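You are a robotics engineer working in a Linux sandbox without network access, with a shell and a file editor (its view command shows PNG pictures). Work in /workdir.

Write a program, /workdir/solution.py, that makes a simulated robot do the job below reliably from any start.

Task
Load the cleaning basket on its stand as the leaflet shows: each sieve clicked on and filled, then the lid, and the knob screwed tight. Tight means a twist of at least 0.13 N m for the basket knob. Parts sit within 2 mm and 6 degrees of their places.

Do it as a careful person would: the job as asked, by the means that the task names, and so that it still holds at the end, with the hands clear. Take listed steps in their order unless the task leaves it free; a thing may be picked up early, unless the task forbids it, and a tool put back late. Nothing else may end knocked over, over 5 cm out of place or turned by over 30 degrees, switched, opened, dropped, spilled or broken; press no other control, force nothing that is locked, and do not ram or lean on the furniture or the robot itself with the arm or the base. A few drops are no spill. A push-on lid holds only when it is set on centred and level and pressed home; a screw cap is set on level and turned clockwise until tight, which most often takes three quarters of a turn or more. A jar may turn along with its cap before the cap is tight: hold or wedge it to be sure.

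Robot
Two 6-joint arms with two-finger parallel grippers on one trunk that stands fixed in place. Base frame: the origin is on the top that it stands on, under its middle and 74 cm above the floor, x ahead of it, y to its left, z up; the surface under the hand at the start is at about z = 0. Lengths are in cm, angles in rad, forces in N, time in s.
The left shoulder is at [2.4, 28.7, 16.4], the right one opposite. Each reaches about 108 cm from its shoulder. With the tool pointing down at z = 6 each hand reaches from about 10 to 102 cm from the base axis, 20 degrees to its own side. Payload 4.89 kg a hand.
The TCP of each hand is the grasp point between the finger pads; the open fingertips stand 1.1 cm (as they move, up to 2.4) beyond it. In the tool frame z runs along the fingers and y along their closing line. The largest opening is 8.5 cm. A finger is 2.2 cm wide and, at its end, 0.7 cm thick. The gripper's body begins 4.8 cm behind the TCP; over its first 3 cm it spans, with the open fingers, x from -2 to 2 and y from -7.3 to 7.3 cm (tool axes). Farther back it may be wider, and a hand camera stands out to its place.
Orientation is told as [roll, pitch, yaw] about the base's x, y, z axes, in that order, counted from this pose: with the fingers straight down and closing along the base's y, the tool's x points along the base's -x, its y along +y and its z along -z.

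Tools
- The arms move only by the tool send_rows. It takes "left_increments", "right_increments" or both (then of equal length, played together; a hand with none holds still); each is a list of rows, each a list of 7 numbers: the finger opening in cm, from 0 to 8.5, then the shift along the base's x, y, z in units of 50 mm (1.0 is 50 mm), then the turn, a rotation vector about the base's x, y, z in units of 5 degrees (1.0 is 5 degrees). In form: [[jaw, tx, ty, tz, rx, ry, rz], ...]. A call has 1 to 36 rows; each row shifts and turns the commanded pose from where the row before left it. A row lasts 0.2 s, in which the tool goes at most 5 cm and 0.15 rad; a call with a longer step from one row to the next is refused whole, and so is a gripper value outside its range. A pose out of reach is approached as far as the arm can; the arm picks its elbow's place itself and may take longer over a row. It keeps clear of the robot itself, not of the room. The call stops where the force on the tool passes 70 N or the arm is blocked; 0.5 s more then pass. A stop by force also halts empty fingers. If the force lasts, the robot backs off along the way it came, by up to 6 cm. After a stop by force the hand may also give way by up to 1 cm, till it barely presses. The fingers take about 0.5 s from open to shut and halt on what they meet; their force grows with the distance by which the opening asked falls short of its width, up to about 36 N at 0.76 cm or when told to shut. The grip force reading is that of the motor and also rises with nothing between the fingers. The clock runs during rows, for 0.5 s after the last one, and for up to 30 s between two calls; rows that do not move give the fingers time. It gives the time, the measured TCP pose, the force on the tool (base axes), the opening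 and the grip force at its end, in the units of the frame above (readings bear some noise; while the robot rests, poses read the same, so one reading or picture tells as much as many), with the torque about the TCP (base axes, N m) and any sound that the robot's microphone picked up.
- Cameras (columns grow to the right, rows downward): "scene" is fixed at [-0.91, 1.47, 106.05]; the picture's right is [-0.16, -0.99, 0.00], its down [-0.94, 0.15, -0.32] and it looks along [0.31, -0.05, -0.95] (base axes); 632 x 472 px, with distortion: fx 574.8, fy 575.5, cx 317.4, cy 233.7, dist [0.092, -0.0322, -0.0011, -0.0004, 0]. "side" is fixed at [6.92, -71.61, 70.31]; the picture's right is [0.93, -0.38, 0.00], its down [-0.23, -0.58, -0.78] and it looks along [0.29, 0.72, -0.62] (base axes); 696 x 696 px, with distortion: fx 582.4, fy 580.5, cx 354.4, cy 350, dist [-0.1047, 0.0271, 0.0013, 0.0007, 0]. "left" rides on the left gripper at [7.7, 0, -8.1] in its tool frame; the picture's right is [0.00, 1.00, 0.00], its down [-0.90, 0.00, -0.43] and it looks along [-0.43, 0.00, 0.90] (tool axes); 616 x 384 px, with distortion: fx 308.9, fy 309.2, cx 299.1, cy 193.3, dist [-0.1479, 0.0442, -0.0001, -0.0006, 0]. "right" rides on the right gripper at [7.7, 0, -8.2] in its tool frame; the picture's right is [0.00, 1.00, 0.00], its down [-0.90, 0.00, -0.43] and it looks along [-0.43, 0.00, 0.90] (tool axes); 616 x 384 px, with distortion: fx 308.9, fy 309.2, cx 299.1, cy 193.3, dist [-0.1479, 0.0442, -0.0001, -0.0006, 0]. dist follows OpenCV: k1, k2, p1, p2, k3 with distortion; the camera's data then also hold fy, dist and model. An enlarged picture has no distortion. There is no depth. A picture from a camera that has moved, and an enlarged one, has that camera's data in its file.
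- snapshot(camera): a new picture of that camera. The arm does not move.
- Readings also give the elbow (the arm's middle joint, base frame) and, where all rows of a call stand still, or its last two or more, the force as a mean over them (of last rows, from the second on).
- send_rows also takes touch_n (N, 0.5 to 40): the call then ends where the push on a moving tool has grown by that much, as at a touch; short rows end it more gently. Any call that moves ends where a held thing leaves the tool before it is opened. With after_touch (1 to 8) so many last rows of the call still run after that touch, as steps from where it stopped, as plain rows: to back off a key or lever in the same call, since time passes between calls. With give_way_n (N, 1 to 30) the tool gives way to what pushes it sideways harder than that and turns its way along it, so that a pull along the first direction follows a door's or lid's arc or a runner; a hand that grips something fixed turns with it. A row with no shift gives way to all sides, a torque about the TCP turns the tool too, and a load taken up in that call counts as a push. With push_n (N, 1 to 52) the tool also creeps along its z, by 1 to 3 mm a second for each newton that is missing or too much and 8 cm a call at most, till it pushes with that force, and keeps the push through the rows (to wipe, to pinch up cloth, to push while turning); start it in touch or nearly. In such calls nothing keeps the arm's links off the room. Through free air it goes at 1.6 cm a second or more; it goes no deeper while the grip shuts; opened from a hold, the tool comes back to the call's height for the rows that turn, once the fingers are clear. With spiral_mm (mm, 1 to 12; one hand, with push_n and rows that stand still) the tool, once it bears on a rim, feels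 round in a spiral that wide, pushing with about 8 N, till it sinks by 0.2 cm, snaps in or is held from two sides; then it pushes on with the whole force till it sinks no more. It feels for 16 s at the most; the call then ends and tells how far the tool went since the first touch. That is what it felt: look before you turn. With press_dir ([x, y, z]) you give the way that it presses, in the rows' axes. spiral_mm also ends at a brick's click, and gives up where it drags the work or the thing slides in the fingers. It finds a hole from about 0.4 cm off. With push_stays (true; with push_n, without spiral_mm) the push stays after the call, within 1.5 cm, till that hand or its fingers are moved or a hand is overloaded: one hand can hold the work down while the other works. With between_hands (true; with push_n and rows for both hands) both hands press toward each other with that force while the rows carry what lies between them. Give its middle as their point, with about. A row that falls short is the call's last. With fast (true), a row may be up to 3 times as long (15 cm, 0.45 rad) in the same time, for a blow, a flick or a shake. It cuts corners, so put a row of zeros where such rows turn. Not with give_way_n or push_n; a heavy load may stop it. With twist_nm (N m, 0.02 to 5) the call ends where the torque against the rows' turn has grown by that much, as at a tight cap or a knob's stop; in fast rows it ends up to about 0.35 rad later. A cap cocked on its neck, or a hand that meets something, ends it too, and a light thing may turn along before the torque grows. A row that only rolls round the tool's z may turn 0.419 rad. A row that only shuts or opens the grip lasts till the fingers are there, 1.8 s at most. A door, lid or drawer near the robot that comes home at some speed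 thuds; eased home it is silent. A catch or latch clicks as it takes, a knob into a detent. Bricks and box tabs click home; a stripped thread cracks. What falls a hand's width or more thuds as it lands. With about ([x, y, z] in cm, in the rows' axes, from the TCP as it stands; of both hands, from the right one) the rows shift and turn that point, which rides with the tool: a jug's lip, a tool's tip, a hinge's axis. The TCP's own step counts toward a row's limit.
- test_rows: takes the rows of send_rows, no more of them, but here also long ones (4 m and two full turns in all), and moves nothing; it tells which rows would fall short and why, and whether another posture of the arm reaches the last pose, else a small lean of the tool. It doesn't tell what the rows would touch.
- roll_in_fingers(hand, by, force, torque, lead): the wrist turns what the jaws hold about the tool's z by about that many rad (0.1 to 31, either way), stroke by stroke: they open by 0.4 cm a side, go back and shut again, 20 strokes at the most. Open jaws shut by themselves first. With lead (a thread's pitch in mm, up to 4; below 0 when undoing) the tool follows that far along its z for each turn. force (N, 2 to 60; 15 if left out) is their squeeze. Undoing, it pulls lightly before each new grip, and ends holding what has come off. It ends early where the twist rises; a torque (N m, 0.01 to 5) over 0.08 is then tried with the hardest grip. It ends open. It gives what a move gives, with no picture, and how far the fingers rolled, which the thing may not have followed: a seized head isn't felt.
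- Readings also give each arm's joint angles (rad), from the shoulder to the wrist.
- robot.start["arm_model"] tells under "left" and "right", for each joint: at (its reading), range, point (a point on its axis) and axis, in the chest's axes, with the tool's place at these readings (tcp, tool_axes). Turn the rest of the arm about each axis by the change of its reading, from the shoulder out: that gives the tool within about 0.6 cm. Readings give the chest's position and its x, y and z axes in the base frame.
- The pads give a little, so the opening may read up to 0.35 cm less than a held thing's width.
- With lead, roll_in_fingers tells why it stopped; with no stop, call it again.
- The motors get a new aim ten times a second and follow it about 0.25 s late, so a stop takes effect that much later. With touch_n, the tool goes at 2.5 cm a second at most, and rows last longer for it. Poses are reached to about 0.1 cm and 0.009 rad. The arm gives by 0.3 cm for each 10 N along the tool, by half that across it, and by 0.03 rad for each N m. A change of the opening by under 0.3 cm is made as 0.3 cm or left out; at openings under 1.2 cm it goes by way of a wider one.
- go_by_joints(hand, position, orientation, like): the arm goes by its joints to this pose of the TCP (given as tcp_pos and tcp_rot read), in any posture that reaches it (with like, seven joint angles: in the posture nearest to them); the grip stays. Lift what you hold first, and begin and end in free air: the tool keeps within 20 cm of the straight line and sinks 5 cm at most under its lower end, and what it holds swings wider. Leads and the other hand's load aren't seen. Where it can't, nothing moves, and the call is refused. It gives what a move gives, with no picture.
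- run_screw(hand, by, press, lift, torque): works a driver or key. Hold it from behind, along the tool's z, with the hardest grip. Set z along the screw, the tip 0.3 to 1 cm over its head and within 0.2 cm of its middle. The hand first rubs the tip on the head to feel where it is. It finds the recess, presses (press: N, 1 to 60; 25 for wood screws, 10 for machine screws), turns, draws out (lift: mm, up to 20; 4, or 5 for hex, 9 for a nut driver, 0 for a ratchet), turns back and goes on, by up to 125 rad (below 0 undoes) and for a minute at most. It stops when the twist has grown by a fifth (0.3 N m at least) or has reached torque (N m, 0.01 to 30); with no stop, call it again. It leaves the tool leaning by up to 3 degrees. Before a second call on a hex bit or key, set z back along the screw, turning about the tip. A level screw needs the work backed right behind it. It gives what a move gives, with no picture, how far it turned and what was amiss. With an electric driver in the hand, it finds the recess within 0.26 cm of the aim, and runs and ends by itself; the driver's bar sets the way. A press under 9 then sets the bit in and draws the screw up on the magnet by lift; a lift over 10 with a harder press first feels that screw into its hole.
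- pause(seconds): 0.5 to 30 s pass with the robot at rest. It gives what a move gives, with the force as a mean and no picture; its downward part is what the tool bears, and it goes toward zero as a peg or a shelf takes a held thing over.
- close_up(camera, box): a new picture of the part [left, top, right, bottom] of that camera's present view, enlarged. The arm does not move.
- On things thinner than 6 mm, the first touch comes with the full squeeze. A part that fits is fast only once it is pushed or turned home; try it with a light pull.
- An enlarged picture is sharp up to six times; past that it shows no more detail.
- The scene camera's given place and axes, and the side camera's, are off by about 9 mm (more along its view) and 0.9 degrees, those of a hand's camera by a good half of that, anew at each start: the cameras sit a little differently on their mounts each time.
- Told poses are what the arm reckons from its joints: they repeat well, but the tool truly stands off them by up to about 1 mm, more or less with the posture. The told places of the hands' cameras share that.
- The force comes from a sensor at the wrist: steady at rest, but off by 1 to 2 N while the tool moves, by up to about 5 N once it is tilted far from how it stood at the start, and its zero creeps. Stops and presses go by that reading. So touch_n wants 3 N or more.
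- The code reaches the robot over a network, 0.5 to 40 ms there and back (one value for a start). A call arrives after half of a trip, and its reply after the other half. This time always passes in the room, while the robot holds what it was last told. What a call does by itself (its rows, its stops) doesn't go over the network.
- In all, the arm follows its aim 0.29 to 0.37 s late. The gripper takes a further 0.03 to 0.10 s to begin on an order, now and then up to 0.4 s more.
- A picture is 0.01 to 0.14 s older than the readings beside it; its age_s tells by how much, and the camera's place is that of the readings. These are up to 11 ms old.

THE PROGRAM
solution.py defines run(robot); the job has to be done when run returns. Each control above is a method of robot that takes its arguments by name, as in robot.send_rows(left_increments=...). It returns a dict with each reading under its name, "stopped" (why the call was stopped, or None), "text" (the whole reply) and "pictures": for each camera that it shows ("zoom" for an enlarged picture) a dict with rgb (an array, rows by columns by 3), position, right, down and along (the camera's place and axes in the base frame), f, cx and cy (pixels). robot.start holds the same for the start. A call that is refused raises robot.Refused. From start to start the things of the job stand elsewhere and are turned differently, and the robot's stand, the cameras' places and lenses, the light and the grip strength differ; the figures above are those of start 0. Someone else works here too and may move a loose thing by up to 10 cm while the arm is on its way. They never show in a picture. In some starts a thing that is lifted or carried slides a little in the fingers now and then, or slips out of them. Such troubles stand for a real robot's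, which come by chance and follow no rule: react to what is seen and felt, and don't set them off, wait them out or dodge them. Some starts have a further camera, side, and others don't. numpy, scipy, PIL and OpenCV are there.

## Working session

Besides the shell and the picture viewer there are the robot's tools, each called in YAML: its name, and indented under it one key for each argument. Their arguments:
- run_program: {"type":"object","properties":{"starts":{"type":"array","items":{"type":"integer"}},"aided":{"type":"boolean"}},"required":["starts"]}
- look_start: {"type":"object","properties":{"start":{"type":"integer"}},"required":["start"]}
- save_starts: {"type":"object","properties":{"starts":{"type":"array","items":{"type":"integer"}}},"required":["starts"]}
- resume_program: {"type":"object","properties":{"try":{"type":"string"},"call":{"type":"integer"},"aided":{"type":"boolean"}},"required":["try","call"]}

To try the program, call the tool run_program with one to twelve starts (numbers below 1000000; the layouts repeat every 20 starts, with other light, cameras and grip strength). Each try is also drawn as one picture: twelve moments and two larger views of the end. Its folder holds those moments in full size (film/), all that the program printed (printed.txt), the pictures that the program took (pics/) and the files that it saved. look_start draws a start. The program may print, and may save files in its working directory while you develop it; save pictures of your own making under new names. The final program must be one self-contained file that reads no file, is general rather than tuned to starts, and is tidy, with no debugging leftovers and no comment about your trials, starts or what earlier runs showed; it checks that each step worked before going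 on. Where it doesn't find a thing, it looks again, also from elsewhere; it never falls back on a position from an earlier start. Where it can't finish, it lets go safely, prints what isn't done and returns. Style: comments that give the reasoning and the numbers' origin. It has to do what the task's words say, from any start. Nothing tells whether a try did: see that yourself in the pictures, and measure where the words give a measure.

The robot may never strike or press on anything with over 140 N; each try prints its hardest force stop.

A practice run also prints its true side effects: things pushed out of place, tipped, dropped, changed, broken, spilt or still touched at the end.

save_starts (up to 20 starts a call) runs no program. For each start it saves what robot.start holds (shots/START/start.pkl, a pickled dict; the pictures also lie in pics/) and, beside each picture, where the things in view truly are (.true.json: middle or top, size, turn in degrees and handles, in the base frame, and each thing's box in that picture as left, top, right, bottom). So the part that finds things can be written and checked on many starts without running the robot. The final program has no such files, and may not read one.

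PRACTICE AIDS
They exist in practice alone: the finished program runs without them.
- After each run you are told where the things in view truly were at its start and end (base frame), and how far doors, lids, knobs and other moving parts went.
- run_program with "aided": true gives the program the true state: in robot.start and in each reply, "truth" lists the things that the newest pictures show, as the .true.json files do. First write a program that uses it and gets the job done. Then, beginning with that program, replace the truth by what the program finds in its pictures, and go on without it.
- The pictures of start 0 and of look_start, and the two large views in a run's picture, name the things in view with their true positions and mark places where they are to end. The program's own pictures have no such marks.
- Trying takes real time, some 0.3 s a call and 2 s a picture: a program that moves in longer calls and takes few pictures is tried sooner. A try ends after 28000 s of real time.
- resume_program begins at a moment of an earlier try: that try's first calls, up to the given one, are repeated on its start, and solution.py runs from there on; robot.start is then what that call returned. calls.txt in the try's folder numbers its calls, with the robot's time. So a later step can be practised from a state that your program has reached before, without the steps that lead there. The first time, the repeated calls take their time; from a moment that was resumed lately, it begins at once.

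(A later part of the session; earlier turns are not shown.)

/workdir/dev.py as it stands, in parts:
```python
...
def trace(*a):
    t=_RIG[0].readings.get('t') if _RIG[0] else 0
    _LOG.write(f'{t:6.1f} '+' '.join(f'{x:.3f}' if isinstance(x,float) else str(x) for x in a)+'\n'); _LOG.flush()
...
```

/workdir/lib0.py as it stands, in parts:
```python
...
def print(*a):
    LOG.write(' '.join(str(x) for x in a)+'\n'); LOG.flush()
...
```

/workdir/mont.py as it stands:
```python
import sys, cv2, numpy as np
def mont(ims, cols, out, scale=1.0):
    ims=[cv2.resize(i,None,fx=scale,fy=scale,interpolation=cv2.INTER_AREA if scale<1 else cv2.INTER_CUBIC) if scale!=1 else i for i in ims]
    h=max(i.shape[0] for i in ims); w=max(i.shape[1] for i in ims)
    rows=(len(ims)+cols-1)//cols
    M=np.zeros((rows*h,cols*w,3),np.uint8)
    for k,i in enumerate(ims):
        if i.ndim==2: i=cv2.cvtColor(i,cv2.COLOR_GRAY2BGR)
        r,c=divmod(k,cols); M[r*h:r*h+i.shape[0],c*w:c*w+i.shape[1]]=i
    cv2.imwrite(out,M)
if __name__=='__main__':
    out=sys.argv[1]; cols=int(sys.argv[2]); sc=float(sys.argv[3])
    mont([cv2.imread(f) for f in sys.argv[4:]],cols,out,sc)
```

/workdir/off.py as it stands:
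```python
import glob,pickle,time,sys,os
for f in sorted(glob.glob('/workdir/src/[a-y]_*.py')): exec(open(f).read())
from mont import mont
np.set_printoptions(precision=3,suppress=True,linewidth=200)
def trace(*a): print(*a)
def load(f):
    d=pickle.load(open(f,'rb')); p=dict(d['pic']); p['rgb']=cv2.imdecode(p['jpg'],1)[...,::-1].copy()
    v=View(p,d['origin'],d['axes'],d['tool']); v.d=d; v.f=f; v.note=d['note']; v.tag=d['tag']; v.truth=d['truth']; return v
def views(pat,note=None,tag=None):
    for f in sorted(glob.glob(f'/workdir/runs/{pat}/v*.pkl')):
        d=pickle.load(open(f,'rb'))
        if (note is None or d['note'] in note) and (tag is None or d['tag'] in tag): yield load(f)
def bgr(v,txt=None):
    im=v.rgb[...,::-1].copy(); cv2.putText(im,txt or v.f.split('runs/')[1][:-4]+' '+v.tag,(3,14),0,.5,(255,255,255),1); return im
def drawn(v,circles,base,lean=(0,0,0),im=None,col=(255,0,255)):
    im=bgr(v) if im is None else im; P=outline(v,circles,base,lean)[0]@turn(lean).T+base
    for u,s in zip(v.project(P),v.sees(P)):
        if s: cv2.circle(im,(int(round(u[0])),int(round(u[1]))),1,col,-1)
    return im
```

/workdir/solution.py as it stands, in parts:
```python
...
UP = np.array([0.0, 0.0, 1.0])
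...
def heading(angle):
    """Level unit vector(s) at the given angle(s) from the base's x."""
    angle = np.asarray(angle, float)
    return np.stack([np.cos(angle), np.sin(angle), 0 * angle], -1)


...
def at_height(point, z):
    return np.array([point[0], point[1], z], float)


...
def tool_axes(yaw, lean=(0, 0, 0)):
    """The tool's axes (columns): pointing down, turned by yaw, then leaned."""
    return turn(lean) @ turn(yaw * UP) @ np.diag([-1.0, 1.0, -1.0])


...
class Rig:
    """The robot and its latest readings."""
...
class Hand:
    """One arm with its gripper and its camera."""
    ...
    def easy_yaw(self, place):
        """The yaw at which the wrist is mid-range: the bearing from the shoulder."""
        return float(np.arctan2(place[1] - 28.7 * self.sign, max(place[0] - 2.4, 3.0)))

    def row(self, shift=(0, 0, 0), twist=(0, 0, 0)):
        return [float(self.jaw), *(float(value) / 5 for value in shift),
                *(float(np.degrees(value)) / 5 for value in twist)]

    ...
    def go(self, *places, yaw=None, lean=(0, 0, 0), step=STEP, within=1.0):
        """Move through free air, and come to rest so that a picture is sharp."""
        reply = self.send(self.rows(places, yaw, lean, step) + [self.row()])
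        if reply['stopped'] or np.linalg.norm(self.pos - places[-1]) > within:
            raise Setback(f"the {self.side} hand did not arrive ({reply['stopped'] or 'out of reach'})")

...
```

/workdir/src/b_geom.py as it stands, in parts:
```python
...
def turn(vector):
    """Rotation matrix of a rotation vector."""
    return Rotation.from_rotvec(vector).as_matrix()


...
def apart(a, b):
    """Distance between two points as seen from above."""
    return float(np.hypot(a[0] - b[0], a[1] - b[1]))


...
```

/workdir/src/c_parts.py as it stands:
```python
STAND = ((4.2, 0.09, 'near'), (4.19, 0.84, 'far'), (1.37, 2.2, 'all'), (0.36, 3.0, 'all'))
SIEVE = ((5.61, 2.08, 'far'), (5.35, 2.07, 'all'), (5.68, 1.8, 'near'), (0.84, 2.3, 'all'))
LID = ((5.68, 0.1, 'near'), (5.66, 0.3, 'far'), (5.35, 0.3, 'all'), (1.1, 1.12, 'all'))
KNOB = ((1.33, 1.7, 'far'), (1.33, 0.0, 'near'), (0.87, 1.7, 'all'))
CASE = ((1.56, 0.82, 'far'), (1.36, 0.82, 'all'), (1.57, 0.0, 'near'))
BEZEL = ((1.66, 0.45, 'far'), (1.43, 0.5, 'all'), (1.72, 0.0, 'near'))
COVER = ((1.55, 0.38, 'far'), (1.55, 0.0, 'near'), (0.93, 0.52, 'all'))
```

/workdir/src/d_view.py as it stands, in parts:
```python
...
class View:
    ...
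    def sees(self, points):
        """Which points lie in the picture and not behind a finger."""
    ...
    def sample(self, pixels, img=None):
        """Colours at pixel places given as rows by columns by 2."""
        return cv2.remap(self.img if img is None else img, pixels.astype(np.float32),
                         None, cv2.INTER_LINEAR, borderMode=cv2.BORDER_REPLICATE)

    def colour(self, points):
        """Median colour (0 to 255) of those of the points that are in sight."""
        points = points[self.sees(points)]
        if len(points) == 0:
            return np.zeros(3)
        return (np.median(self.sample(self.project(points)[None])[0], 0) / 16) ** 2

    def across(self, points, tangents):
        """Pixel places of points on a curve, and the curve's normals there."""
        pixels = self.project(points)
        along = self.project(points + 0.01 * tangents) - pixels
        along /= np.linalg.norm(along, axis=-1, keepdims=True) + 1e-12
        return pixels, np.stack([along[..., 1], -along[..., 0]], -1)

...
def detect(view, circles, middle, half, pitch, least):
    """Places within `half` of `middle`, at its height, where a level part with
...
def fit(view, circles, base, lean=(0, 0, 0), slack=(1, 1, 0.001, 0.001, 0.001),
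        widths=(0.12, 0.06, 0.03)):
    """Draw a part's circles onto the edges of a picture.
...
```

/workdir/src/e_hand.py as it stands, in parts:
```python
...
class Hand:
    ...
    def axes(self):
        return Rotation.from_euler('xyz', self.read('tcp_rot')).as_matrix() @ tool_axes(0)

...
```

```bash
cd /workdir && cut -c1-700 runs/016_*/log.txt
```

```text
   2.5    . l 9  [28.05, 20.05, 20.01] [-0.001, 0.0, 0.0] F [0.5, -0.3, 0.2] Tz 0.010 w 8.530 0.000 
   5.0    . r 9  [27.97, -20.06, 20.01] [-0.002, 0.002, 0.002] F [0.3, 0.0, -0.1] Tz 0.010 w 8.530 0.000 
   5.0 {'stopped': None, 'text': "left hand would fall short: row 4 (row 4: the arm would meet the robot's body; short by 3.3 cm and 0.0 rad; no clear posture reaches the last pose from here; it does with the tool turned by [0.262, 0.035, 0.0] rad about the base axes)", 'left hand would fall short': "row 4 (row 4: the arm would meet the robot's body; short by 3.3 cm and 0.0 rad; no clear posture reaches the last pose from here; it does with the tool turned by [0.262, 0.035, 0.0] rad about the base axes)", 'truth': [{'name': 'empty steel case', 'centre': [21.7, -19.8, 2.0], 'size': [3.9, 3.1, 0.8], 'yaw': -101.0, 'tilt': 0, 'foot_top_z': [1.6, 2.4]}, {'name': 'empty steel case', 'centre': [22
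   5.0 {'stopped': None, 'text': "left hand would fall short: row 3, 4 (row 3: the arm would meet the robot's body; short by 2.0 cm and 0.0 rad; no clear posture reaches the last pose from here; it does with the tool turned by [0.244, 0.087, 0.0] rad about the base axes)", 'left hand would fall short': "row 3, 4 (row 3: the arm would meet the robot's body; short by 2.0 cm and 0.0 rad; no clear posture reaches the last pose from here; it does with the tool turned by [0.244, 0.087, 0.0] rad about the base axes)", 'truth': [{'name': 'empty steel case', 'centre': [21.7, -19.8, 2.0], 'size': [3.9, 3.1, 0.8], 'yaw': -101.0, 'tilt': 0, 'foot_top_z': [1.6, 2.4]}, {'name': 'empty steel case', 'centre
   5.0 {'stopped': None, 'text': "left hand would fall short: row 3, 4 (row 3: the arm would meet the robot's body; short by 4.0 cm and 0.0 rad; no clear posture reaches the last pose from here; it does with the tool turned by [0.209, 0.14, 0.0] rad about the base axes)", 'left hand would fall short': "row 3, 4 (row 3: the arm would meet the robot's body; short by 4.0 cm and 0.0 rad; no clear posture reaches the last pose from here; it does with the tool turned by [0.209, 0.14, 0.0] rad about the base axes)", 'truth': [{'name': 'empty steel case', 'centre': [21.7, -19.8, 2.0], 'size': [3.9, 3.1, 0.8], 'yaw': -101.0, 'tilt': 0, 'foot_top_z': [1.6, 2.4]}, {'name': 'empty steel case', 'centre':
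   5.0 left [ 9.1 22.7] |.xxxxxxxxxxxxxxx..   | -0.730
   5.0 {'stopped': None, 'text': "left hand would fall short: row 4 (row 4: the arm would meet the robot's body; short by 5.9 cm and 0.0 rad; no clear posture reaches the last pose from here; it does with the tool turned by [0.262, 0.035, 0.0] rad about the base axes)", 'left hand would fall short': "row 4 (row 4: the arm would meet the robot's body; short by 5.9 cm and 0.0 rad; no clear posture reaches the last pose from here; it does with the tool turned by [0.262, 0.035, 0.0] rad about the base axes)", 'truth': [{'name': 'empty steel case', 'centre': [21.7, -19.8, 2.0], 'size': [3.9, 3.1, 0.8], 'yaw': -101.0, 'tilt': 0, 'foot_top_z': [1.6, 2.4]}, {'name': 'empty steel case', 'centre': [22
   5.0 {'stopped': None, 'text': "left hand would fall short: row 3, 4 (row 3: the arm would meet the robot's body; short by 1.2 cm and 0.0 rad; no clear posture reaches the last pose from here; it does with the tool turned by [0.105, 0.244, 0.0] rad about the base axes)", 'left hand would fall short': "row 3, 4 (row 3: the arm would meet the robot's body; short by 1.2 cm and 0.0 rad; no clear posture reaches the last pose from here; it does with the tool turned by [0.105, 0.244, 0.0] rad about the base axes)", 'truth': [{'name': 'empty steel case', 'centre': [21.7, -19.8, 2.0], 'size': [3.9, 3.1, 0.8], 'yaw': -101.0, 'tilt': 0, 'foot_top_z': [1.6, 2.4]}, {'name': 'empty steel case', 'centre
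   5.0 {'stopped': None, 'text': "left hand would fall short: row 4 (row 4: the arm would meet the robot's body; short by 5.7 cm and 0.0 rad; no clear posture reaches the last pose from here; it does with the tool turned by [0.052, 0.262, 0.0] rad about the base axes)", 'left hand would fall short': "row 4 (row 4: the arm would meet the robot's body; short by 5.7 cm and 0.0 rad; no clear posture reaches the last pose from here; it does with the tool turned by [0.052, 0.262, 0.0] rad about the base axes)", 'truth': [{'name': 'empty steel case', 'centre': [21.7, -19.8, 2.0], 'size': [3.9, 3.1, 0.8], 'yaw': -101.0, 'tilt': 0, 'foot_top_z': [1.6, 2.4]}, {'name': 'empty steel case', 'centre': [22
   5.0 {'stopped': None, 'text': "left hand would fall short: row 4 (row 4: the arm would meet the robot's body; short by 4.3 cm and 0.0 rad; no clear posture reaches the last pose from here; it does with the tool turned by [-0.017, 0.262, 0.0] rad about the base axes)", 'left hand would fall short': "row 4 (row 4: the arm would meet the robot's body; short by 4.3 cm and 0.0 rad; no clear posture reaches the last pose from here; it does with the tool turned by [-0.017, 0.262, 0.0] rad about the base axes)", 'truth': [{'name': 'empty steel case', 'centre': [21.7, -19.8, 2.0], 'size': [3.9, 3.1, 0.8], 'yaw': -101.0, 'tilt': 0, 'foot_top_z': [1.6, 2.4]}, {'name': 'empty steel case', 'centre': [
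   5.0 left [17.7 26.4] |..xxxxx.xxxx.xxxxx.. | -0.150
   5.0 {'stopped': None, 'text': "left hand would fall short: row 3, 4 (row 3: the arm would meet the robot's body; short by 5.8 cm and 0.0 rad; no clear posture reaches the last pose from here; it does with the tool turned by [0.227, 0.14, 0.0] rad about the base axes)", 'left hand would fall short': "row 3, 4 (row 3: the arm would meet the robot's body; short by 5.8 cm and 0.0 rad; no clear posture reaches the last pose from here; it does with the tool turned by [0.227, 0.14, 0.0] rad about the base axes)", 'truth': [{'name': 'empty steel case', 'centre': [21.7, -19.8, 2.0], 'size': [3.9, 3.1, 0.8], 'yaw': -101.0, 'tilt': 0, 'foot_top_z': [1.6, 2.4]}, {'name': 'empty steel case', 'centre':
   5.0 {'stopped': None, 'text': "left hand would fall short: row 3, 4 (row 3: the arm would meet the robot's body; short by 5.1 cm and 0.0 rad; no clear posture reaches the last pose from here; it does with the tool turned by [0.262, 0.0, 0.0] rad about the base axes)", 'left hand would fall short': "row 3, 4 (row 3: the arm would meet the robot's body; short by 5.1 cm and 0.0 rad; no clear posture reaches the last pose from here; it does with the tool turned by [0.262, 0.0, 0.0] rad about the base axes)", 'truth': [{'name': 'empty steel case', 'centre': [21.7, -19.8, 2.0], 'size': [3.9, 3.1, 0.8], 'yaw': -101.0, 'tilt': 0, 'foot_top_z': [1.6, 2.4]}, {'name': 'empty steel case', 'centre': [
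   5.0 {'stopped': None, 'text': "left hand would fall short: row 3, 4 (row 3: the arm would meet the robot's body; short by 4.8 cm and 0.0 rad; no clear posture reaches the last pose from here; it does with the tool turned by [0.052, -0.262, 0.0] rad about the base axes)", 'left hand would fall short': "row 3, 4 (row 3: the arm would meet the robot's body; short by 4.8 cm and 0.0 rad; no clear posture reaches the last pose from here; it does with the tool turned by [0.052, -0.262, 0.0] rad about the base axes)", 'truth': [{'name': 'empty steel case', 'centre': [21.7, -19.8, 2.0], 'size': [3.9, 3.1, 0.8], 'yaw': -101.0, 'tilt': 0, 'foot_top_z': [1.6, 2.4]}, {'name': 'empty steel case', 'cent
   5.0 left [13. 26.] |xxxxxxxxxxxxxxxxxxx  | -0.250
   5.0 left [ 7. 25.] |xxxxxxxxxxxxxxxxxx   | -0.680
   5.0 left [14. 32.] |  xxxxxxxxxxxxxxxxxxx| 0.280
   5.0 left [18. 38.] |   xxxxxxxxxxxxxxxxxx| 0.540
   5.0 left [10. 10.] |################     | -1.180
   5.0 left [14.  0.] |################     | -1.190
   5.0 right [  7.4 -17.5] |     ................| 1.150
   5.0 right [  7. -21.] |    ...xx...xxx......| 1.030
   5.0 right [ 12.3 -15.3] |    #################| 0.930
   5.0 right [ 15.8 -24. ] |  ...xxx..xxx..xxx...| 0.340
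   5.0 right [ 17.7 -30. ] | xxxxxxxxxxxxxxxxxxx | -0.080
   5.0 right [ 19.7 -35.8] |xxxxxxxxxxxxxxxxxxx  | -0.390
   5.0 right [ 12. -26.] |  xxxxxxxxxxxxxxxxxxx| 0.270
   5.0 right [14.  0.] |     ################| 1.190
   5.0 real 89.825
```

```bash
cd /workdir && cat > collect3.py <<'EOF'
def run(robot):
    rig=Rig(robot); L,R=Hand(rig,'left'),Hand(rig,'right'); _RIG[0]=rig; t0=time.time()
    def test(h,P,z,y,p):
        P=at_height(P,0); lean=p*heading(y+np.pi/2)
        A=tool_axes(y); B=tool_axes(y,lean)
        rows=[h.row(twist=(0,0,(y-h.yaw)/2))]*2+[h.row(twist=lean),h.row(P+9*UP-h.pos),h.row(UP*(z-9))]
        r=robot.test_rows(**{h.side+'_increments':rows}); t=r.get(h.side+' hand would fall short')
        return '#' if t is None else '.' if t.startswith('row 5') else 'x'
    YS=np.arange(-3,3.01,.5)
    L.go(np.array([34,15.,15]),yaw=0); R.go(np.array([45,-45,25.]),yaw=0); L.jaw=R.jaw=3
    for P in[(9.1,22.7),(17.7,26.4),(13,26),(14,32),(17.7,30),(19.7,35.8)]:
        for p in(-.45,.25,.45,.6):
            trace('left',P,p,'|'+''.join(test(L,P,3.9,y,p) if abs(y-L.easy_yaw(P))<2.9 else ' ' for y in YS)+'|')
    for park in([45,-45,25.],[25,-68,25.],[55,-25,35.]):
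        R.go(np.array(park),yaw=0); trace('park',park,rig.readings['right_joint angles'])
        for P in[(9.1,-22.7),(7.4,-17.5),(17.7,-26.4),(13,-26),(17.7,-30),(19.7,-35.8)]:
            trace('left',P,'|'+''.join(test(L,P,3.9,y,0) if abs(y-L.easy_yaw(P))<2.9 else ' ' for y in YS)+'|')
    trace('real',time.time()-t0)
EOF
cat src/[a-e]_*.py dev.py collect3.py > solution.py
```

```text
(no output)
```

run_program:
  starts: [3]
  aided: true

```text
start 3: the program ran to its end; ended at 16 s after 459 calls; force stops 0; side effects: none; picture: runs/017_start3/film.png
truly, at the start (base frame, cm): empty steel case middle [21.7, -19.8, 2.0], turned -101.0 degrees; empty steel case middle [22.6, -25.9, 2.0], turned -76.0 degrees; empty steel case middle [23.5, -32.0, 2.0], turned -51.0 degrees; gold bezel middle [27.2, -18.9, 1.8], turned -101.0 degrees; gold bezel middle [28.2, -25.1, 1.8], turned -76.0 degrees; gold bezel middle [29.1, -31.2, 1.8], turned -51.0 degrees; copper case cover middle [32.8, -18.1, 1.8], turned -101.0 degrees; copper case cover middle [33.7, -24.2, 1.8], turned -76.0 degrees; copper case cover middle [34.6, -30.4, 1.8], turned -51.0 degrees; gauze lid middle [37.5, -4.4, 0.6], turned -90.0 degrees; red rimmed sieve middle [21.8, 7.5, 1.6], turned -95.0 degrees; yellow rimmed sieve middle [9.1, 22.7, 1.6], turned 178.0 degrees; blue rimmed sieve middle [38.7, 10.4, 2.2], turned -171.0 degrees; basket knob middle [17.0, -3.2, 0.9], turned -150.0 degrees; basket leaflet middle [58.5, -2.1, 13.3], turned -90.0 degrees; winding key middle [33.9, -46.2, 2.3], turned -90.0 degrees
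truly, at the end (base frame, cm): empty steel case middle [21.7, -19.8, 2.0], turned -101.0 degrees; empty steel case middle [22.6, -25.9, 2.0], turned -76.0 degrees; empty steel case middle [23.5, -32.0, 2.0], turned -51.0 degrees; gold bezel middle [27.2, -18.9, 1.8], turned -101.0 degrees; gold bezel middle [28.2, -25.1, 1.8], turned -76.0 degrees; gold bezel middle [29.1, -31.2, 1.8], turned -51.0 degrees; copper case cover middle [32.8, -18.1, 1.8], turned -101.0 degrees; copper case cover middle [33.7, -24.2, 1.8], turned -76.0 degrees; copper case cover middle [34.6, -30.4, 1.8], turned -51.0 degrees; gauze lid middle [37.5, -4.4, 0.6], turned -90.0 degrees; red rimmed sieve middle [21.8, 7.5, 1.6], turned -95.0 degrees; yellow rimmed sieve middle [9.1, 22.7, 1.6], turned 178.0 degrees; blue rimmed sieve middle [38.7, 10.4, 2.2], turned -171.0 degrees; basket knob middle [17.0, -3.2, 0.9], turned -150.0 degrees; basket leaflet middle [58.5, -2.1, 13.3], turned -90.0 degrees; case parts board middle [28.2, -25.1, 0.9], turned -81.0 degrees
```

```bash
cd /workdir && cut -c1-200 runs/017_*/log.txt
```

```text
   2.1    . l 7  [33.95, 14.98, 14.95] [0.0, 0.0, 0.0] F [0.3, 0.1, 0.2] Tz 0.030 w 8.530 0.000 
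   3.4    . r 3  [45.02, -44.99, 25.02] [0.001, 0.002, 0.002] F [0.4, -0.1, 0.2] Tz 0.020 w 8.530 0.000 
   3.4 left (9.1, 22.7) -0.450 |xxxxxxx####  |
   3.4 left (9.1, 22.7) 0.250 |..###xxxxxx  |
   3.4 left (9.1, 22.7) 0.450 |.#####xxxxx  |
   3.4 left (9.1, 22.7) 0.600 |.#####.xxxx  |
   3.4 left (17.7, 26.4) -0.450 |#xxxxxxx#### |
   3.4 left (17.7, 26.4) 0.250 |x..###xxxxxx |
   3.4 left (17.7, 26.4) 0.450 |x.#####xxxxx |
   3.4 left (17.7, 26.4) 0.600 |x.#####xxxxx |
   3.4 left (13, 26) -0.450 |xxxxxxxx#### |
   3.4 left (13, 26) 0.250 |x..##xxxxxxx |
   3.4 left (13, 26) 0.450 |x.###.xxxxxx |
   3.4 left (13, 26) 0.600 |x.####xxxxxx |
   3.4 left (14, 32) -0.450 | xxxxxxxxxxxx|
   3.4 left (14, 32) 0.250 | xxxxxxxxxxxx|
   3.4 left (14, 32) 0.450 | xxxxxxxxxxxx|
   3.4 left (14, 32) 0.600 | xx.#.xxxxxxx|
   3.4 left (17.7, 30) -0.450 | xxxxxxx.### |
   3.4 left (17.7, 30) 0.250 | xx.#xxxxxxx |
   3.4 left (17.7, 30) 0.450 | x.###xxxxxx |
   3.4 left (17.7, 30) 0.600 | x.###.xxxxx |
   3.4 left (19.7, 35.8) -0.450 | xxxxxxxx.##x|
   3.4 left (19.7, 35.8) 0.250 | xxxxxxxxxxxx|
   3.4 left (19.7, 35.8) 0.450 | xx.##.xxxxxx|
   3.4 left (19.7, 35.8) 0.600 | xx####xxxxxx|
   8.2    . r 2  [44.97, -45.03, 25.02] [-0.001, 0.002, 0.002] F [0.2, 0.0, 0.2] Tz 0.010 w 3.000 0.100 
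   8.2 park [45, -45, 25.0] [-0.428, -0.276, 0.0, 2.054, 1.777, 1.571, -0.429]
   8.2 left (9.1, -22.7) |xxxxxxxxx    |
   8.2 left (7.4, -17.5) |xxxxxxxxx    |
   8.2 left (17.7, -26.4) |xxxxxxxxxx   |
   8.2 left (13, -26) |xxxxxxxxxx   |
   8.2 left (17.7, -30) |xxxxxxxxxx   |
   8.2 left (19.7, -35.8) |xxxxxxxxxx   |
  11.2    . r 8  [25.0, -67.95, 24.93] [0.003, -0.004, -0.005] F [0.0, 0.4, 0.1] Tz 0.000 w 3.000 0.000 
  11.2 park [25, -68, 25.0] [-1.372, -0.48, 0.0, 2.176, 1.695, 1.566, -1.367]
  11.2 left (9.1, -22.7) |#########    |
  11.2 left (7.4, -17.5) |#########    |
  11.2 left (17.7, -26.4) |xxxxxxxxxx   |
  11.2 left (13, -26) |xxxxxxxxxx   |
  11.2 left (17.7, -30) |xxxxxxxxxx   |
  11.2 left (19.7, -35.8) |xxxxxxxxxx   |
  15.4    . r 13  [55.04, -24.99, 35.04] [0.0, -0.002, -0.004] F [-0.2, -0.2, -0.4] Tz 0.000 w 3.000 0.000 
  15.4 park [55, -25, 35.0] [0.073, 0.021, 0.0, 1.541, 1.562, 1.571, 0.077]
  15.4 left (9.1, -22.7) |xxxxxxxxx    |
  15.4 left (7.4, -17.5) |xxxxxxxxx    |
  15.4 left (17.7, -26.4) |xxxxxxxxxx   |
  15.4 left (13, -26) |xxxxxxxxxx   |
  15.4 left (17.7, -30) |xxxxxxxxxx   |
  15.4 left (19.7, -35.8) |###xxxxxxx   |
  15.4 real 136.755
```

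```bash
cd /workdir && cat > t4.py <<'EOF'
from off import *
from scipy.ndimage import maximum_filter
ST=((4.2, 0.09, 'near'), (4.19, 0.84, 'far'),(4.06,1.0,'near'), (1.37, 2.2, 'all'), (0.36, 3.0, 'all'))
V=list(views('015_start0'))
def side(v): return 'left' if v.d['t']<128 else 'right'
def best(v,m,P,zs,half=1.5,pitch=.1):
    return max((d for z in zs for d in detect(v,m,at_height(P,z),half,pitch,.05)[:1]),key=lambda d:d[0])
def remount(v,eye,ax):
    v.origin=v.tool[0]+v.tool[1]@eye; v.axes=ax@v.tool[1].T
for h in('left','right'):
    C=[v for v in V if side(v)==h and v.note in('cal','stand')]
    v=C[0]; eye=(v.origin-v.tool[0])@v.tool[1]; ax=v.axes@v.tool[1]; S=np.array([30.5,0,0])
    for it in range(2):
        ob=[]
        for v in C:
            remount(v,eye,ax); p=best(v,ST,S,np.arange(-1.2,1.3,.3))[1] if it==0 else S
            b,l,m=fit(v,ST,p,slack=(1,1,1,.02,.02)); ob.append((v.tool[0],v.tool[1],v.axes@(b-v.origin),m))
        def f(x): return np.r_[np.concatenate([t+R@(eye+x[:3]+l@(turn(x[3:6])@ax))-at_height(x[6:],0) for t,R,l,m in ob])/.03,x[:3]/.7,x[3:6]/.01]
        x=least_squares(f,np.r_[np.zeros(6),S[:2]],loss='soft_l1').x; print(h,x,'\n',f(x)[:-6].reshape(-1,3).T*.03,np.round([o[3] for o in ob],2))
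        eye=eye+x[:3]; ax=turn(x[3:6])@ax; S=at_height(x[6:],0)
    for v in V:
        if side(v)==h: remount(v,eye,ax)
pickle.dump([(v.f,v.origin,v.axes) for v in V],open('remount.pkl','wb'))
EOF
python3 t4.py
cat > t5.py <<'EOF'
from off import *
V=[]
for f,o,a in pickle.load(open('remount.pkl','rb')):
    v=load(f); v.origin,v.axes=o,a; V.append(v)
def rzmap(vs,C,rs,zs,side):
    M=np.zeros((len(zs),len(rs))); W=M+1e-9
    for v in vs:
        f=np.arctan2(*(v.origin-C)[1::-1]); a=f+(np.arange(60)*np.pi/30 if side=='all' else np.linspace(-1.3,1.3,30)+(np.pi if side=='far' else 0))
        for i,z in enumerate(zs):
            P=C+rs[:,None,None]*heading(a)+z*UP; T=np.broadcast_to(heading(a+np.pi/2),P.shape)
            u,n=v.across(P,T); D=np.linalg.norm(v.sample(u+n*.7)-v.sample(u-n*.7),axis=-1); s=v.sees(P)
            M[i]+=(np.log1p(D/3)*s).sum(1); W[i]+=s.sum(1)
    return M/W
def peaks(M,rs,zs,n):
    I=np.argwhere(M==maximum_filter(M,(11,9))); I=sorted(I,key=lambda i:-M[i[0],i[1]])[:n]
    return ' '.join(f'({rs[j]:.2f},{zs[i]:.2f}):{M[i,j]:.2f}' for i,j in I)
M={'stand':(STAND,0,4.5,3.2),'red':(SIEVE,0,5.9,3.3),'yellow':(SIEVE,0,5.9,3.3),'blue':(SIEVE,0,5.9,4.6),'gauze':(LID,0,5.9,1.4),'steel':(CASE,1.6,1.9,1.1),'bezel':(BEZEL,1.6,1.9,.8),'copper':(COVER,1.6,1.9,.8),'knob':(KNOB,0,1.6,2)}
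if __name__=='__main__':
  ims=[]
  for n,(m,z,rmax,zmax) in M.items():
    vs=[v for v in V if v.note==n][-6:]
    B=np.array([fit(v,m,detect(v,m,at_height(vs[1].tool[0],z),1,.05,.05)[0][1])[0] for v in vs]); C=B.mean(0)
    print(n,len(vs),C,'along-view bias',np.array([(b-C)@(-v.tool[1][:,0]) for b,v in zip(B,vs)]))
    rs=np.arange(.15,rmax,.01 if rmax<3 else .015); zs=np.arange(-.2,zmax,.02)
    for s in('all','near','far'):
        Mp=rzmap(vs,C,rs,zs,s); print('   ',s,peaks(Mp,rs,zs,8))
    ims+=[bgr(v) for v in vs[:3]]
  mont(ims,6,'v/a.png',.5)
EOF
python3 t5.py
```

```text
left [-0.14  -0.216 -0.117  0.006 -0.011 -0.001 30.475 -0.018] 
 [[-0.015  0.005 -0.084  0.018 -0.001  0.004 -0.016 -0.001  0.004  0.02  -0.007  0.026]
 [ 0.018  0.009 -0.198 -0.007 -0.017  0.027  0.006  0.007  0.003 -0.012 -0.007  0.011]
 [ 0.022  0.015  0.242 -0.002  0.002 -0.024 -0.012 -0.006  0.003 -0.013 -0.027  0.002]] [0.98 0.98 0.67 0.91 0.93 0.91 0.98 0.93 0.93 0.97 0.88 0.88]
left [ 0.018  0.006  0.002  0.001 -0.    -0.    30.477 -0.013] 
 [[-0.012  0.003 -0.01   0.011 -0.002 -0.001 -0.015  0.004  0.007  0.015 -0.017  0.019]
 [ 0.015  0.008  0.002 -0.007 -0.016  0.024 -0.001  0.004  0.004 -0.014 -0.016 -0.   ]
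 [ 0.023  0.014 -0.022  0.007  0.01  -0.017 -0.009  0.002  0.008 -0.011 -0.012  0.007]] [0.98 0.98 0.91 0.91 0.93 0.91 0.98 0.93 0.94 0.97 0.87 0.89]
right [-0.595  0.199  0.911  0.     0.007  0.002 30.511  0.003] 
 [[-0.003 -0.001 -0.075 -0.     0.009  0.013 -0.006  0.015  0.003  0.008 -0.007 -0.001]
 [ 0.011 -0.038 -0.172  0.009  0.008 -0.002 -0.004 -0.004  0.003  0.006  0.019  0.012]
 [ 0.02  -0.013  0.224 -0.035  0.012  0.012 -0.015 -0.015  0.002 -0.01  -0.023  0.025]] [0.97 0.95 0.68 0.92 0.9  0.98 0.97 0.94 0.88 0.98 0.91 0.88]
right [ 0.017 -0.009 -0.002  0.001 -0.    -0.    30.512  0.007] 
 [[ 0.    -0.004 -0.015 -0.006  0.006  0.012 -0.006  0.011 -0.001  0.007 -0.006  0.001]
 [ 0.011 -0.036 -0.003  0.005  0.008 -0.003 -0.006 -0.003  0.005 -0.001  0.011  0.001]
 [ 0.024  0.001 -0.019 -0.028  0.018  0.013 -0.009 -0.008  0.005 -0.003 -0.019  0.029]] [0.97 0.95 0.85 0.92 0.9  0.98 0.98 0.93 0.88 0.98 0.9  0.89]
stand 6 [30.513  0.009  0.   ] along-view bias [-0.001  0.01  -0.005 -0.006  0.002  0.008]
    all (1.38,2.20):2.88 (4.06,1.02):2.23 (0.52,2.30):2.10 (0.36,3.00):2.08 (4.20,0.82):2.03 (0.51,2.80):1.93 (0.15,1.92):1.34 (1.42,1.08):1.25
    near (1.36,2.16):2.69 (4.20,0.06):2.64 (0.49,2.20):2.62 (4.06,1.02):2.60 (0.37,3.06):2.23 (0.24,2.42):1.95 (0.15,1.98):1.76 (1.39,0.98):1.52
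    far (1.36,2.22):3.04 (4.15,0.90):2.21 (0.49,2.84):2.09 (0.57,2.26):1.69 (0.15,1.20):1.38 (0.55,1.46):1.26 (0.15,-0.20):1.17 (3.91,1.46):1.15
red 6 [25.881 15.949  0.   ] along-view bias [ 0.07   0.046 -0.209 -0.032 -0.046 -0.015]
    all (5.35,2.10):2.38 (5.37,1.78):2.31 (0.36,3.14):2.31 (5.62,2.08):2.23 (0.84,2.36):1.98 (5.10,0.34):1.97 (5.26,0.32):1.96 (5.41,-0.16):1.95
    near (0.36,3.14):2.44 (5.35,2.14):2.33 (5.62,2.02):2.16 (5.55,0.30):2.03 (5.40,0.80):2.01 (5.53,-0.00):2.00 (5.43,0.56):2.00 (5.43,1.00):2.00
    far (5.49,1.66):2.62 (5.35,1.80):2.58 (5.22,2.20):2.53 (5.35,2.08):2.50 (5.62,2.08):2.33 (5.76,1.78):2.24 (0.43,3.04):2.19 (4.32,2.90):2.10
yellow 6 [32.919 33.168  0.   ] along-view bias [0.028 0.015 0.002 0.015 0.016 0.015]
    all (5.34,2.10):2.74 (5.62,2.08):2.52 (0.36,3.12):2.46 (5.34,1.84):2.41 (0.84,2.34):2.18 (5.10,0.36):2.16 (4.77,0.32):2.16 (4.90,0.34):2.13
    near (5.34,2.10):2.67 (0.36,3.14):2.61 (5.62,2.06):2.54 (0.84,0.32):2.42 (5.08,0.44):2.08 (5.41,0.64):2.05 (5.59,0.24):2.04 (5.61,0.40):2.04
    far (5.35,2.08):2.79 (5.58,1.60):2.50 (5.64,2.06):2.48 (5.80,1.70):2.47 (5.38,1.74):2.45 (4.77,0.32):2.40 (4.57,0.80):2.31 (5.11,0.32):2.31
blue 6 [41.65  15.293  0.   ] along-view bias [-0.008 -0.    -0.015 -0.007 -0.024  0.007]
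    all (5.37,2.04):2.57 (5.35,1.76):2.38 (0.21,4.42):2.34 (0.84,2.30):2.19 (5.11,0.28):2.16 (5.62,2.06):2.12 (4.23,0.32):2.07 (3.55,0.32):2.07
    near (5.37,2.06):2.56 (0.21,4.42):2.40 (0.27,2.26):2.31 (3.91,0.48):2.28 (3.55,0.36):2.25 (4.23,0.28):2.18 (3.40,0.34):2.14 (5.64,1.96):2.09
    far (5.34,2.08):2.71 (5.56,1.58):2.62 (5.32,1.80):2.58 (0.84,2.26):2.38 (4.71,0.38):2.37 (0.19,4.44):2.32 (5.08,2.30):2.29 (5.10,0.32):2.27
gauze 6 [42.956 -1.552 -0.   ] along-view bias [ 0.007  0.008 -0.037 -0.007 -0.018  0.002]
    all (5.35,0.26):2.98 (5.62,0.30):2.91 (0.34,1.08):2.69 (2.01,0.14):2.32 (3.33,0.18):2.32 (2.65,0.14):2.32 (1.72,0.16):2.27 (4.98,0.12):2.27
    near (5.62,0.30):3.04 (5.35,0.30):2.74 (0.36,1.12):2.48 (1.98,0.04):2.30 (3.61,0.02):2.28 (4.29,0.08):2.25 (3.66,0.24):2.24 (3.34,0.22):2.24
    far (5.37,0.24):3.09 (0.34,1.08):2.88 (5.64,0.28):2.65 (5.82,-0.14):2.53 (2.02,0.10):2.46 (3.34,0.12):2.44 (1.66,0.32):2.43 (1.12,0.94):2.41
steel 6 [ 22.804 -15.625   1.6  ] along-view bias [-0.036  0.03   0.003  0.015  0.002 -0.02 ]
    all (1.14,0.24):2.00 (1.37,0.82):1.78 (1.54,0.82):1.76 (1.31,0.06):1.39 (1.48,-0.18):1.29 (1.65,0.18):1.28 (1.55,-0.04):1.25 (1.38,0.36):1.12
    near (1.37,0.84):1.85 (1.54,0.62):1.82 (1.15,0.38):1.73 (1.55,-0.02):1.67 (1.54,0.82):1.65 (1.25,0.60):1.63 (1.14,-0.02):1.61 (1.37,0.34):1.40
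    far (1.12,0.28):2.47 (1.40,0.64):1.97 (1.37,0.82):1.86 (1.53,0.84):1.83 (1.31,0.06):1.72 (1.50,-0.20):1.65 (1.61,0.44):1.60 (1.27,0.92):1.42
bezel 6 [ 28.083 -17.504   1.6  ] along-view bias [-0.022 -0.025 -0.01  -0.013 -0.048  0.004]
    all (1.26,0.22):2.40 (1.44,0.48):2.09 (1.63,0.50):1.84 (1.33,0.14):1.71 (1.45,0.02):1.63 (1.74,0.36):1.59 (1.73,-0.02):1.47 (1.26,0.68):1.19
    near (1.45,0.50):2.28 (1.26,0.18):2.25 (1.64,0.52):1.97 (1.34,0.38):1.78 (1.74,0.02):1.75 (1.34,0.20):1.62 (1.74,0.38):1.54 (1.68,-0.20):1.52
    far (1.26,0.22):2.64 (1.45,0.46):2.01 (1.44,0.02):1.90 (1.63,0.50):1.70 (1.55,-0.12):1.69 (1.73,0.38):1.66 (1.20,0.78):1.51 (1.79,0.10):1.42
copper 6 [ 33.362 -19.396   1.6  ] along-view bias [-0.012 -0.055  0.013 -0.009 -0.063  0.018]
    all (1.54,0.34):1.73 (0.90,0.48):1.26 (0.97,0.50):1.24 (1.12,0.22):1.07 (1.48,0.68):0.99 (1.00,-0.02):0.96 (1.21,-0.20):0.96 (1.54,-0.20):0.96
    near (1.54,0.10):1.92 (1.54,0.38):1.80 (0.95,0.58):1.39 (1.54,-0.20):1.36 (1.53,0.78):1.35 (1.21,-0.20):1.32 (0.91,-0.20):1.25 (0.90,0.40):1.23
    far (1.55,0.32):1.78 (0.97,0.50):1.38 (0.91,0.48):1.38 (0.89,0.60):1.34 (1.12,0.22):1.01 (1.03,-0.18):0.80 (0.18,0.76):0.69 (0.21,0.52):0.69
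knob 6 [ 49.412 -22.381  -0.   ] along-view bias [-0.042 -0.12  -0.174 -0.039 -0.142 -0.155]
    all (1.30,1.52):2.40 (0.83,1.72):2.21 (0.90,1.60):2.14 (1.34,0.50):1.21 (1.44,0.66):1.14 (1.14,-0.14):0.98 (0.98,0.78):0.98 (0.86,0.48):0.96
    near (1.30,1.54):2.39 (0.90,1.52):2.38 (0.84,1.74):2.34 (0.90,1.84):2.12 (0.83,1.42):2.09 (1.33,0.48):1.91 (0.85,0.44):1.57 (0.87,0.78):1.34
    far (1.29,1.52):2.43 (0.83,1.72):2.11 (0.90,1.60):2.08 (0.98,0.84):1.39 (1.46,0.62):1.33 (1.04,0.42):1.25 (1.51,0.36):1.22 (1.12,-0.04):1.09
```

View /workdir/v/a.png

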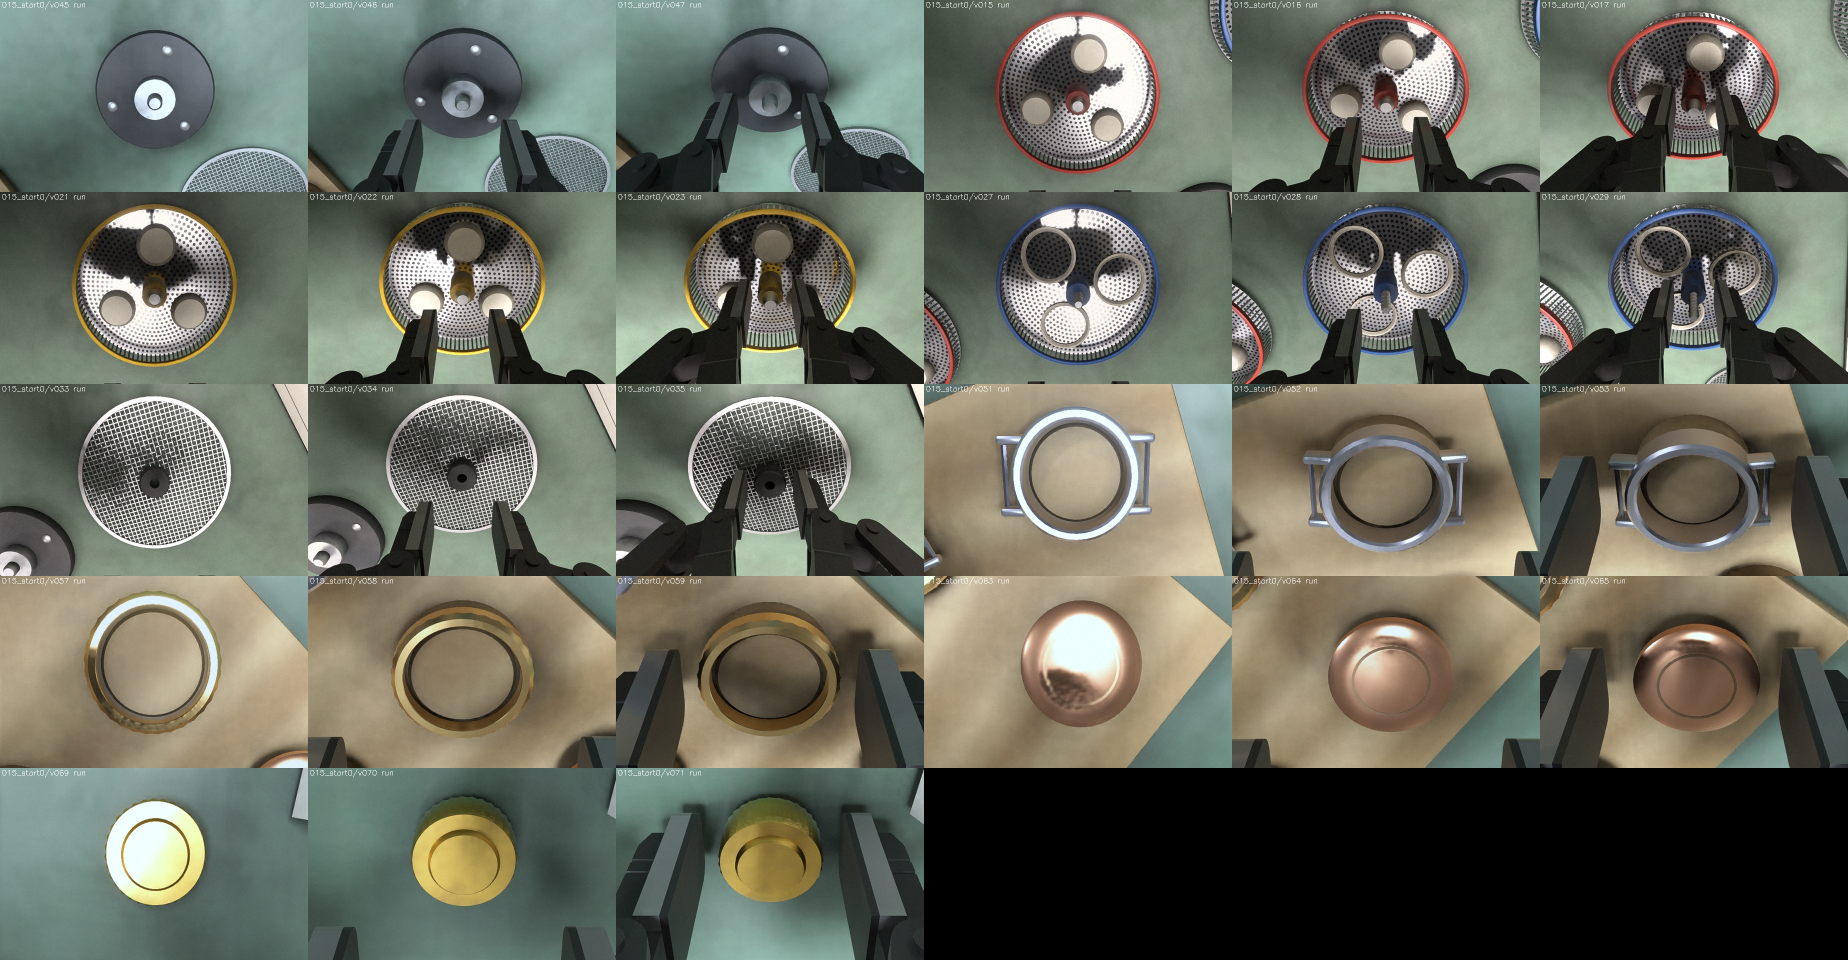

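```bash
cd /workdir && cat > src/c_parts.py <<'EOF'


STAND = ((4.2, 0.06, 'near'), (4.17, 0.87, 'far'), (4.06, 1.02, 'near'), (1.37, 2.2, 'all'), (0.36, 3.0, 'all'))
SIEVE = ((5.35, 2.09, 'all'), (5.62, 2.08, 'all'), (0.84, 2.33, 'all'), (0.36, 3.13, 'all'))
BLUE = SIEVE[:3]+((0.21, 4.42, 'all'),)
LID = ((5.35, 0.27, 'all'), (5.62, 0.3, 'all'), (1.1, 1.09, 'far'), (0.34, 1.09, 'all'))
KNOB = ((1.30, 1.53, 'all'), (0.83, 1.72, 'all'), (0.9, 1.56, 'near'), (1.33, 0.48, 'near'))
CASE = ((1.37, 0.82, 'all'), (1.54, 0.82, 'all'), (1.55, 0.0, 'near'))
BEZEL = ((1.445, 0.49, 'all'), (1.635, 0.5, 'all'), (1.74, 0.37, 'far'), (1.74, 0.0, 'near'))
COVER = ((1.545, 0.33, 'far'), (1.54, 0.05, 'near'), (0.9, 0.49, 'all'), (0.97, 0.5, 'all'))
EOF
cat > t6.py <<'EOF'
from off import *
M={'red':(SIEVE,0,5.49,2.09),'yellow':(SIEVE,0,5.49,2.09),'blue':(BLUE,0,5.49,2.09),'gauze':(LID,0,5.49,.3),'steel':(CASE,1.6,1.45,.82),'bezel':(BEZEL,1.6,1.54,.5),'copper':(COVER,1.6,1.2,.45),'knob':(KNOB,0,1.1,1.53)}
a=np.arange(40)*np.pi/20
def lc(c): c=np.log(c+3); return np.array([c[0]-c[1],c[2]-c[1],c[1]])
V=[]
for f,o,ax in pickle.load(open('remount.pkl','rb')):
    v=load(f); v.origin,v.axes=o,ax; V.append(v)
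for n,(m,z,r,h) in M.items():
    E=[];X=[]
    for v in [v for v in views('014_*',note=[n]) if not('start0' in v.f and z+(n=='knob'))]+[v for v in V if v.note==n]:
        t=[t for t in v.truth if n in t['name']]
        if not t: continue
        t=min(t,key=lambda t:apart(t['centre'],v.tool[0])); P=at_height(t['centre'],z); big=m[0][0]>3
        d=detect(v,m,P+.023,1,.1 if big else .05,.05)
        b,l,mt=fit(v,m,d[0][1]); b2,l2,mt2=fit(v,m,d[0][1],slack=(1,1,1,.2,.2))
        E.append([d[0][0],mt,*(b-P)[:2],(b2-b)@-v.tool[1][:,0],b2[2]-z,np.linalg.norm(l2),*lc(v.colour(b+r*heading(a)+h*UP))])
        x=[]
        for k in (('red','blue','gauze') if big else ('steel','bezel','copper','knob')):
            best=0
            for zz in ((0,) if big else (0,1.6)):
                ray=b+h*UP-v.origin; q=v.origin+ray*(zz+M[k][3]-v.origin[2])/ray[2]
                d=detect(v,M[k][0],at_height(q,zz),.7,.1 if big else .05,.0)
                if d: best=max(best,fit(v,M[k][0],d[0][1])[2])
            x.append(best)
        X.append(np.r_[x,mt-np.array(x)])
    E=np.array(E); X=np.array(X); k=X.shape[1]//2; print(n,len(E),'\n  mean',E.mean(0),'\n  min ',E.min(0),'\n  max ',E.max(0),'\n  others max',X.max(0)[:k],'margin',X.min(0)[k:])
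EOF
python3 t6.py
```

```text
red 13 
  mean [ 0.627  0.764 -0.076 -0.002 -0.005  0.026  0.007  0.785 -0.134  4.325] 
  min  [ 0.456  0.547 -0.3   -0.085 -0.096 -0.036  0.001  0.297 -0.171  3.99 ] 
  max  [ 0.935  0.945 -0.005  0.032  0.021  0.271  0.023  0.925 -0.076  4.65 ] 
  others max [0.944 0.863 0.502] margin [-0.228 -0.208  0.193]
yellow 12 
  mean [ 0.637  0.804 -0.009 -0.018 -0.002  0.021  0.005  0.198 -1.002  5.071] 
  min  [ 0.445  0.603 -0.091 -0.065 -0.077 -0.009  0.001  0.101 -1.235  4.743] 
  max  [ 0.936  0.946  0.032  0.049  0.016  0.199  0.04   0.288 -0.861  5.445] 
  others max [0.947 0.869 0.552] margin [-0.02  -0.002  0.281]
blue 13 
  mean [ 0.587  0.758 -0.042 -0.007  0.001  0.018  0.004 -0.344  0.445  4.562] 
  min  [ 0.449  0.507 -0.098 -0.09  -0.069 -0.019  0.001 -0.416  0.378  4.199] 
  max  [ 0.912  0.938  0.031  0.081  0.025  0.151  0.012 -0.251  0.497  5.022] 
  others max [0.853 0.935 0.421] margin [-0.006 -0.032  0.174]
gauze 13 
  mean [ 0.677  0.816 -0.041 -0.018 -0.004  0.038  0.004  0.015 -0.     5.202] 
  min  [ 0.525  0.5   -0.186 -0.068 -0.038 -0.015  0.    -0.039 -0.056  4.815] 
  max  [0.858 0.894 0.009 0.147 0.007 0.15  0.03  0.105 0.027 5.548] 
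  others max [0.378 0.351 0.889] margin [ 0.122  0.225 -0.005]
steel 15 
  mean [ 0.824  0.788 -0.048 -0.016 -0.018  0.037  0.021  0.005  0.037  4.796] 
  min  [ 0.774  0.55  -0.182 -0.116 -0.086 -0.207  0.011 -0.057 -0.026  4.402] 
  max  [0.972 0.985 0.031 0.119 0.153 0.129 0.048 0.075 0.115 5.551] 
  others max [0.983 0.714 0.563 0.63 ] margin [-0.227 -0.141  0.002  0.026]
bezel 17 
  mean [ 0.803  0.799 -0.034  0.047  0.019 -0.018  0.011  0.188 -0.419  4.555] 
  min  [ 0.073  0.118 -0.099 -0.059 -0.015 -0.049  0.002 -0.073 -0.544  4.147] 
  max  [0.895 0.931 0.153 0.717 0.036 0.046 0.051 0.277 0.038 5.511] 
  others max [0.926 0.931 0.467 0.476] margin [-0.162 -0.028 -0.028 -0.048]Traceback (most recent call last):
  File "/workdir/t6.py", line 15, in <module>
    b,l,mt=fit(v,m,d[0][1]); b2,l2,mt2=fit(v,m,d[0][1],slack=(1,1,1,.2,.2))
                   ~^^^
IndexError: list index out of range
```

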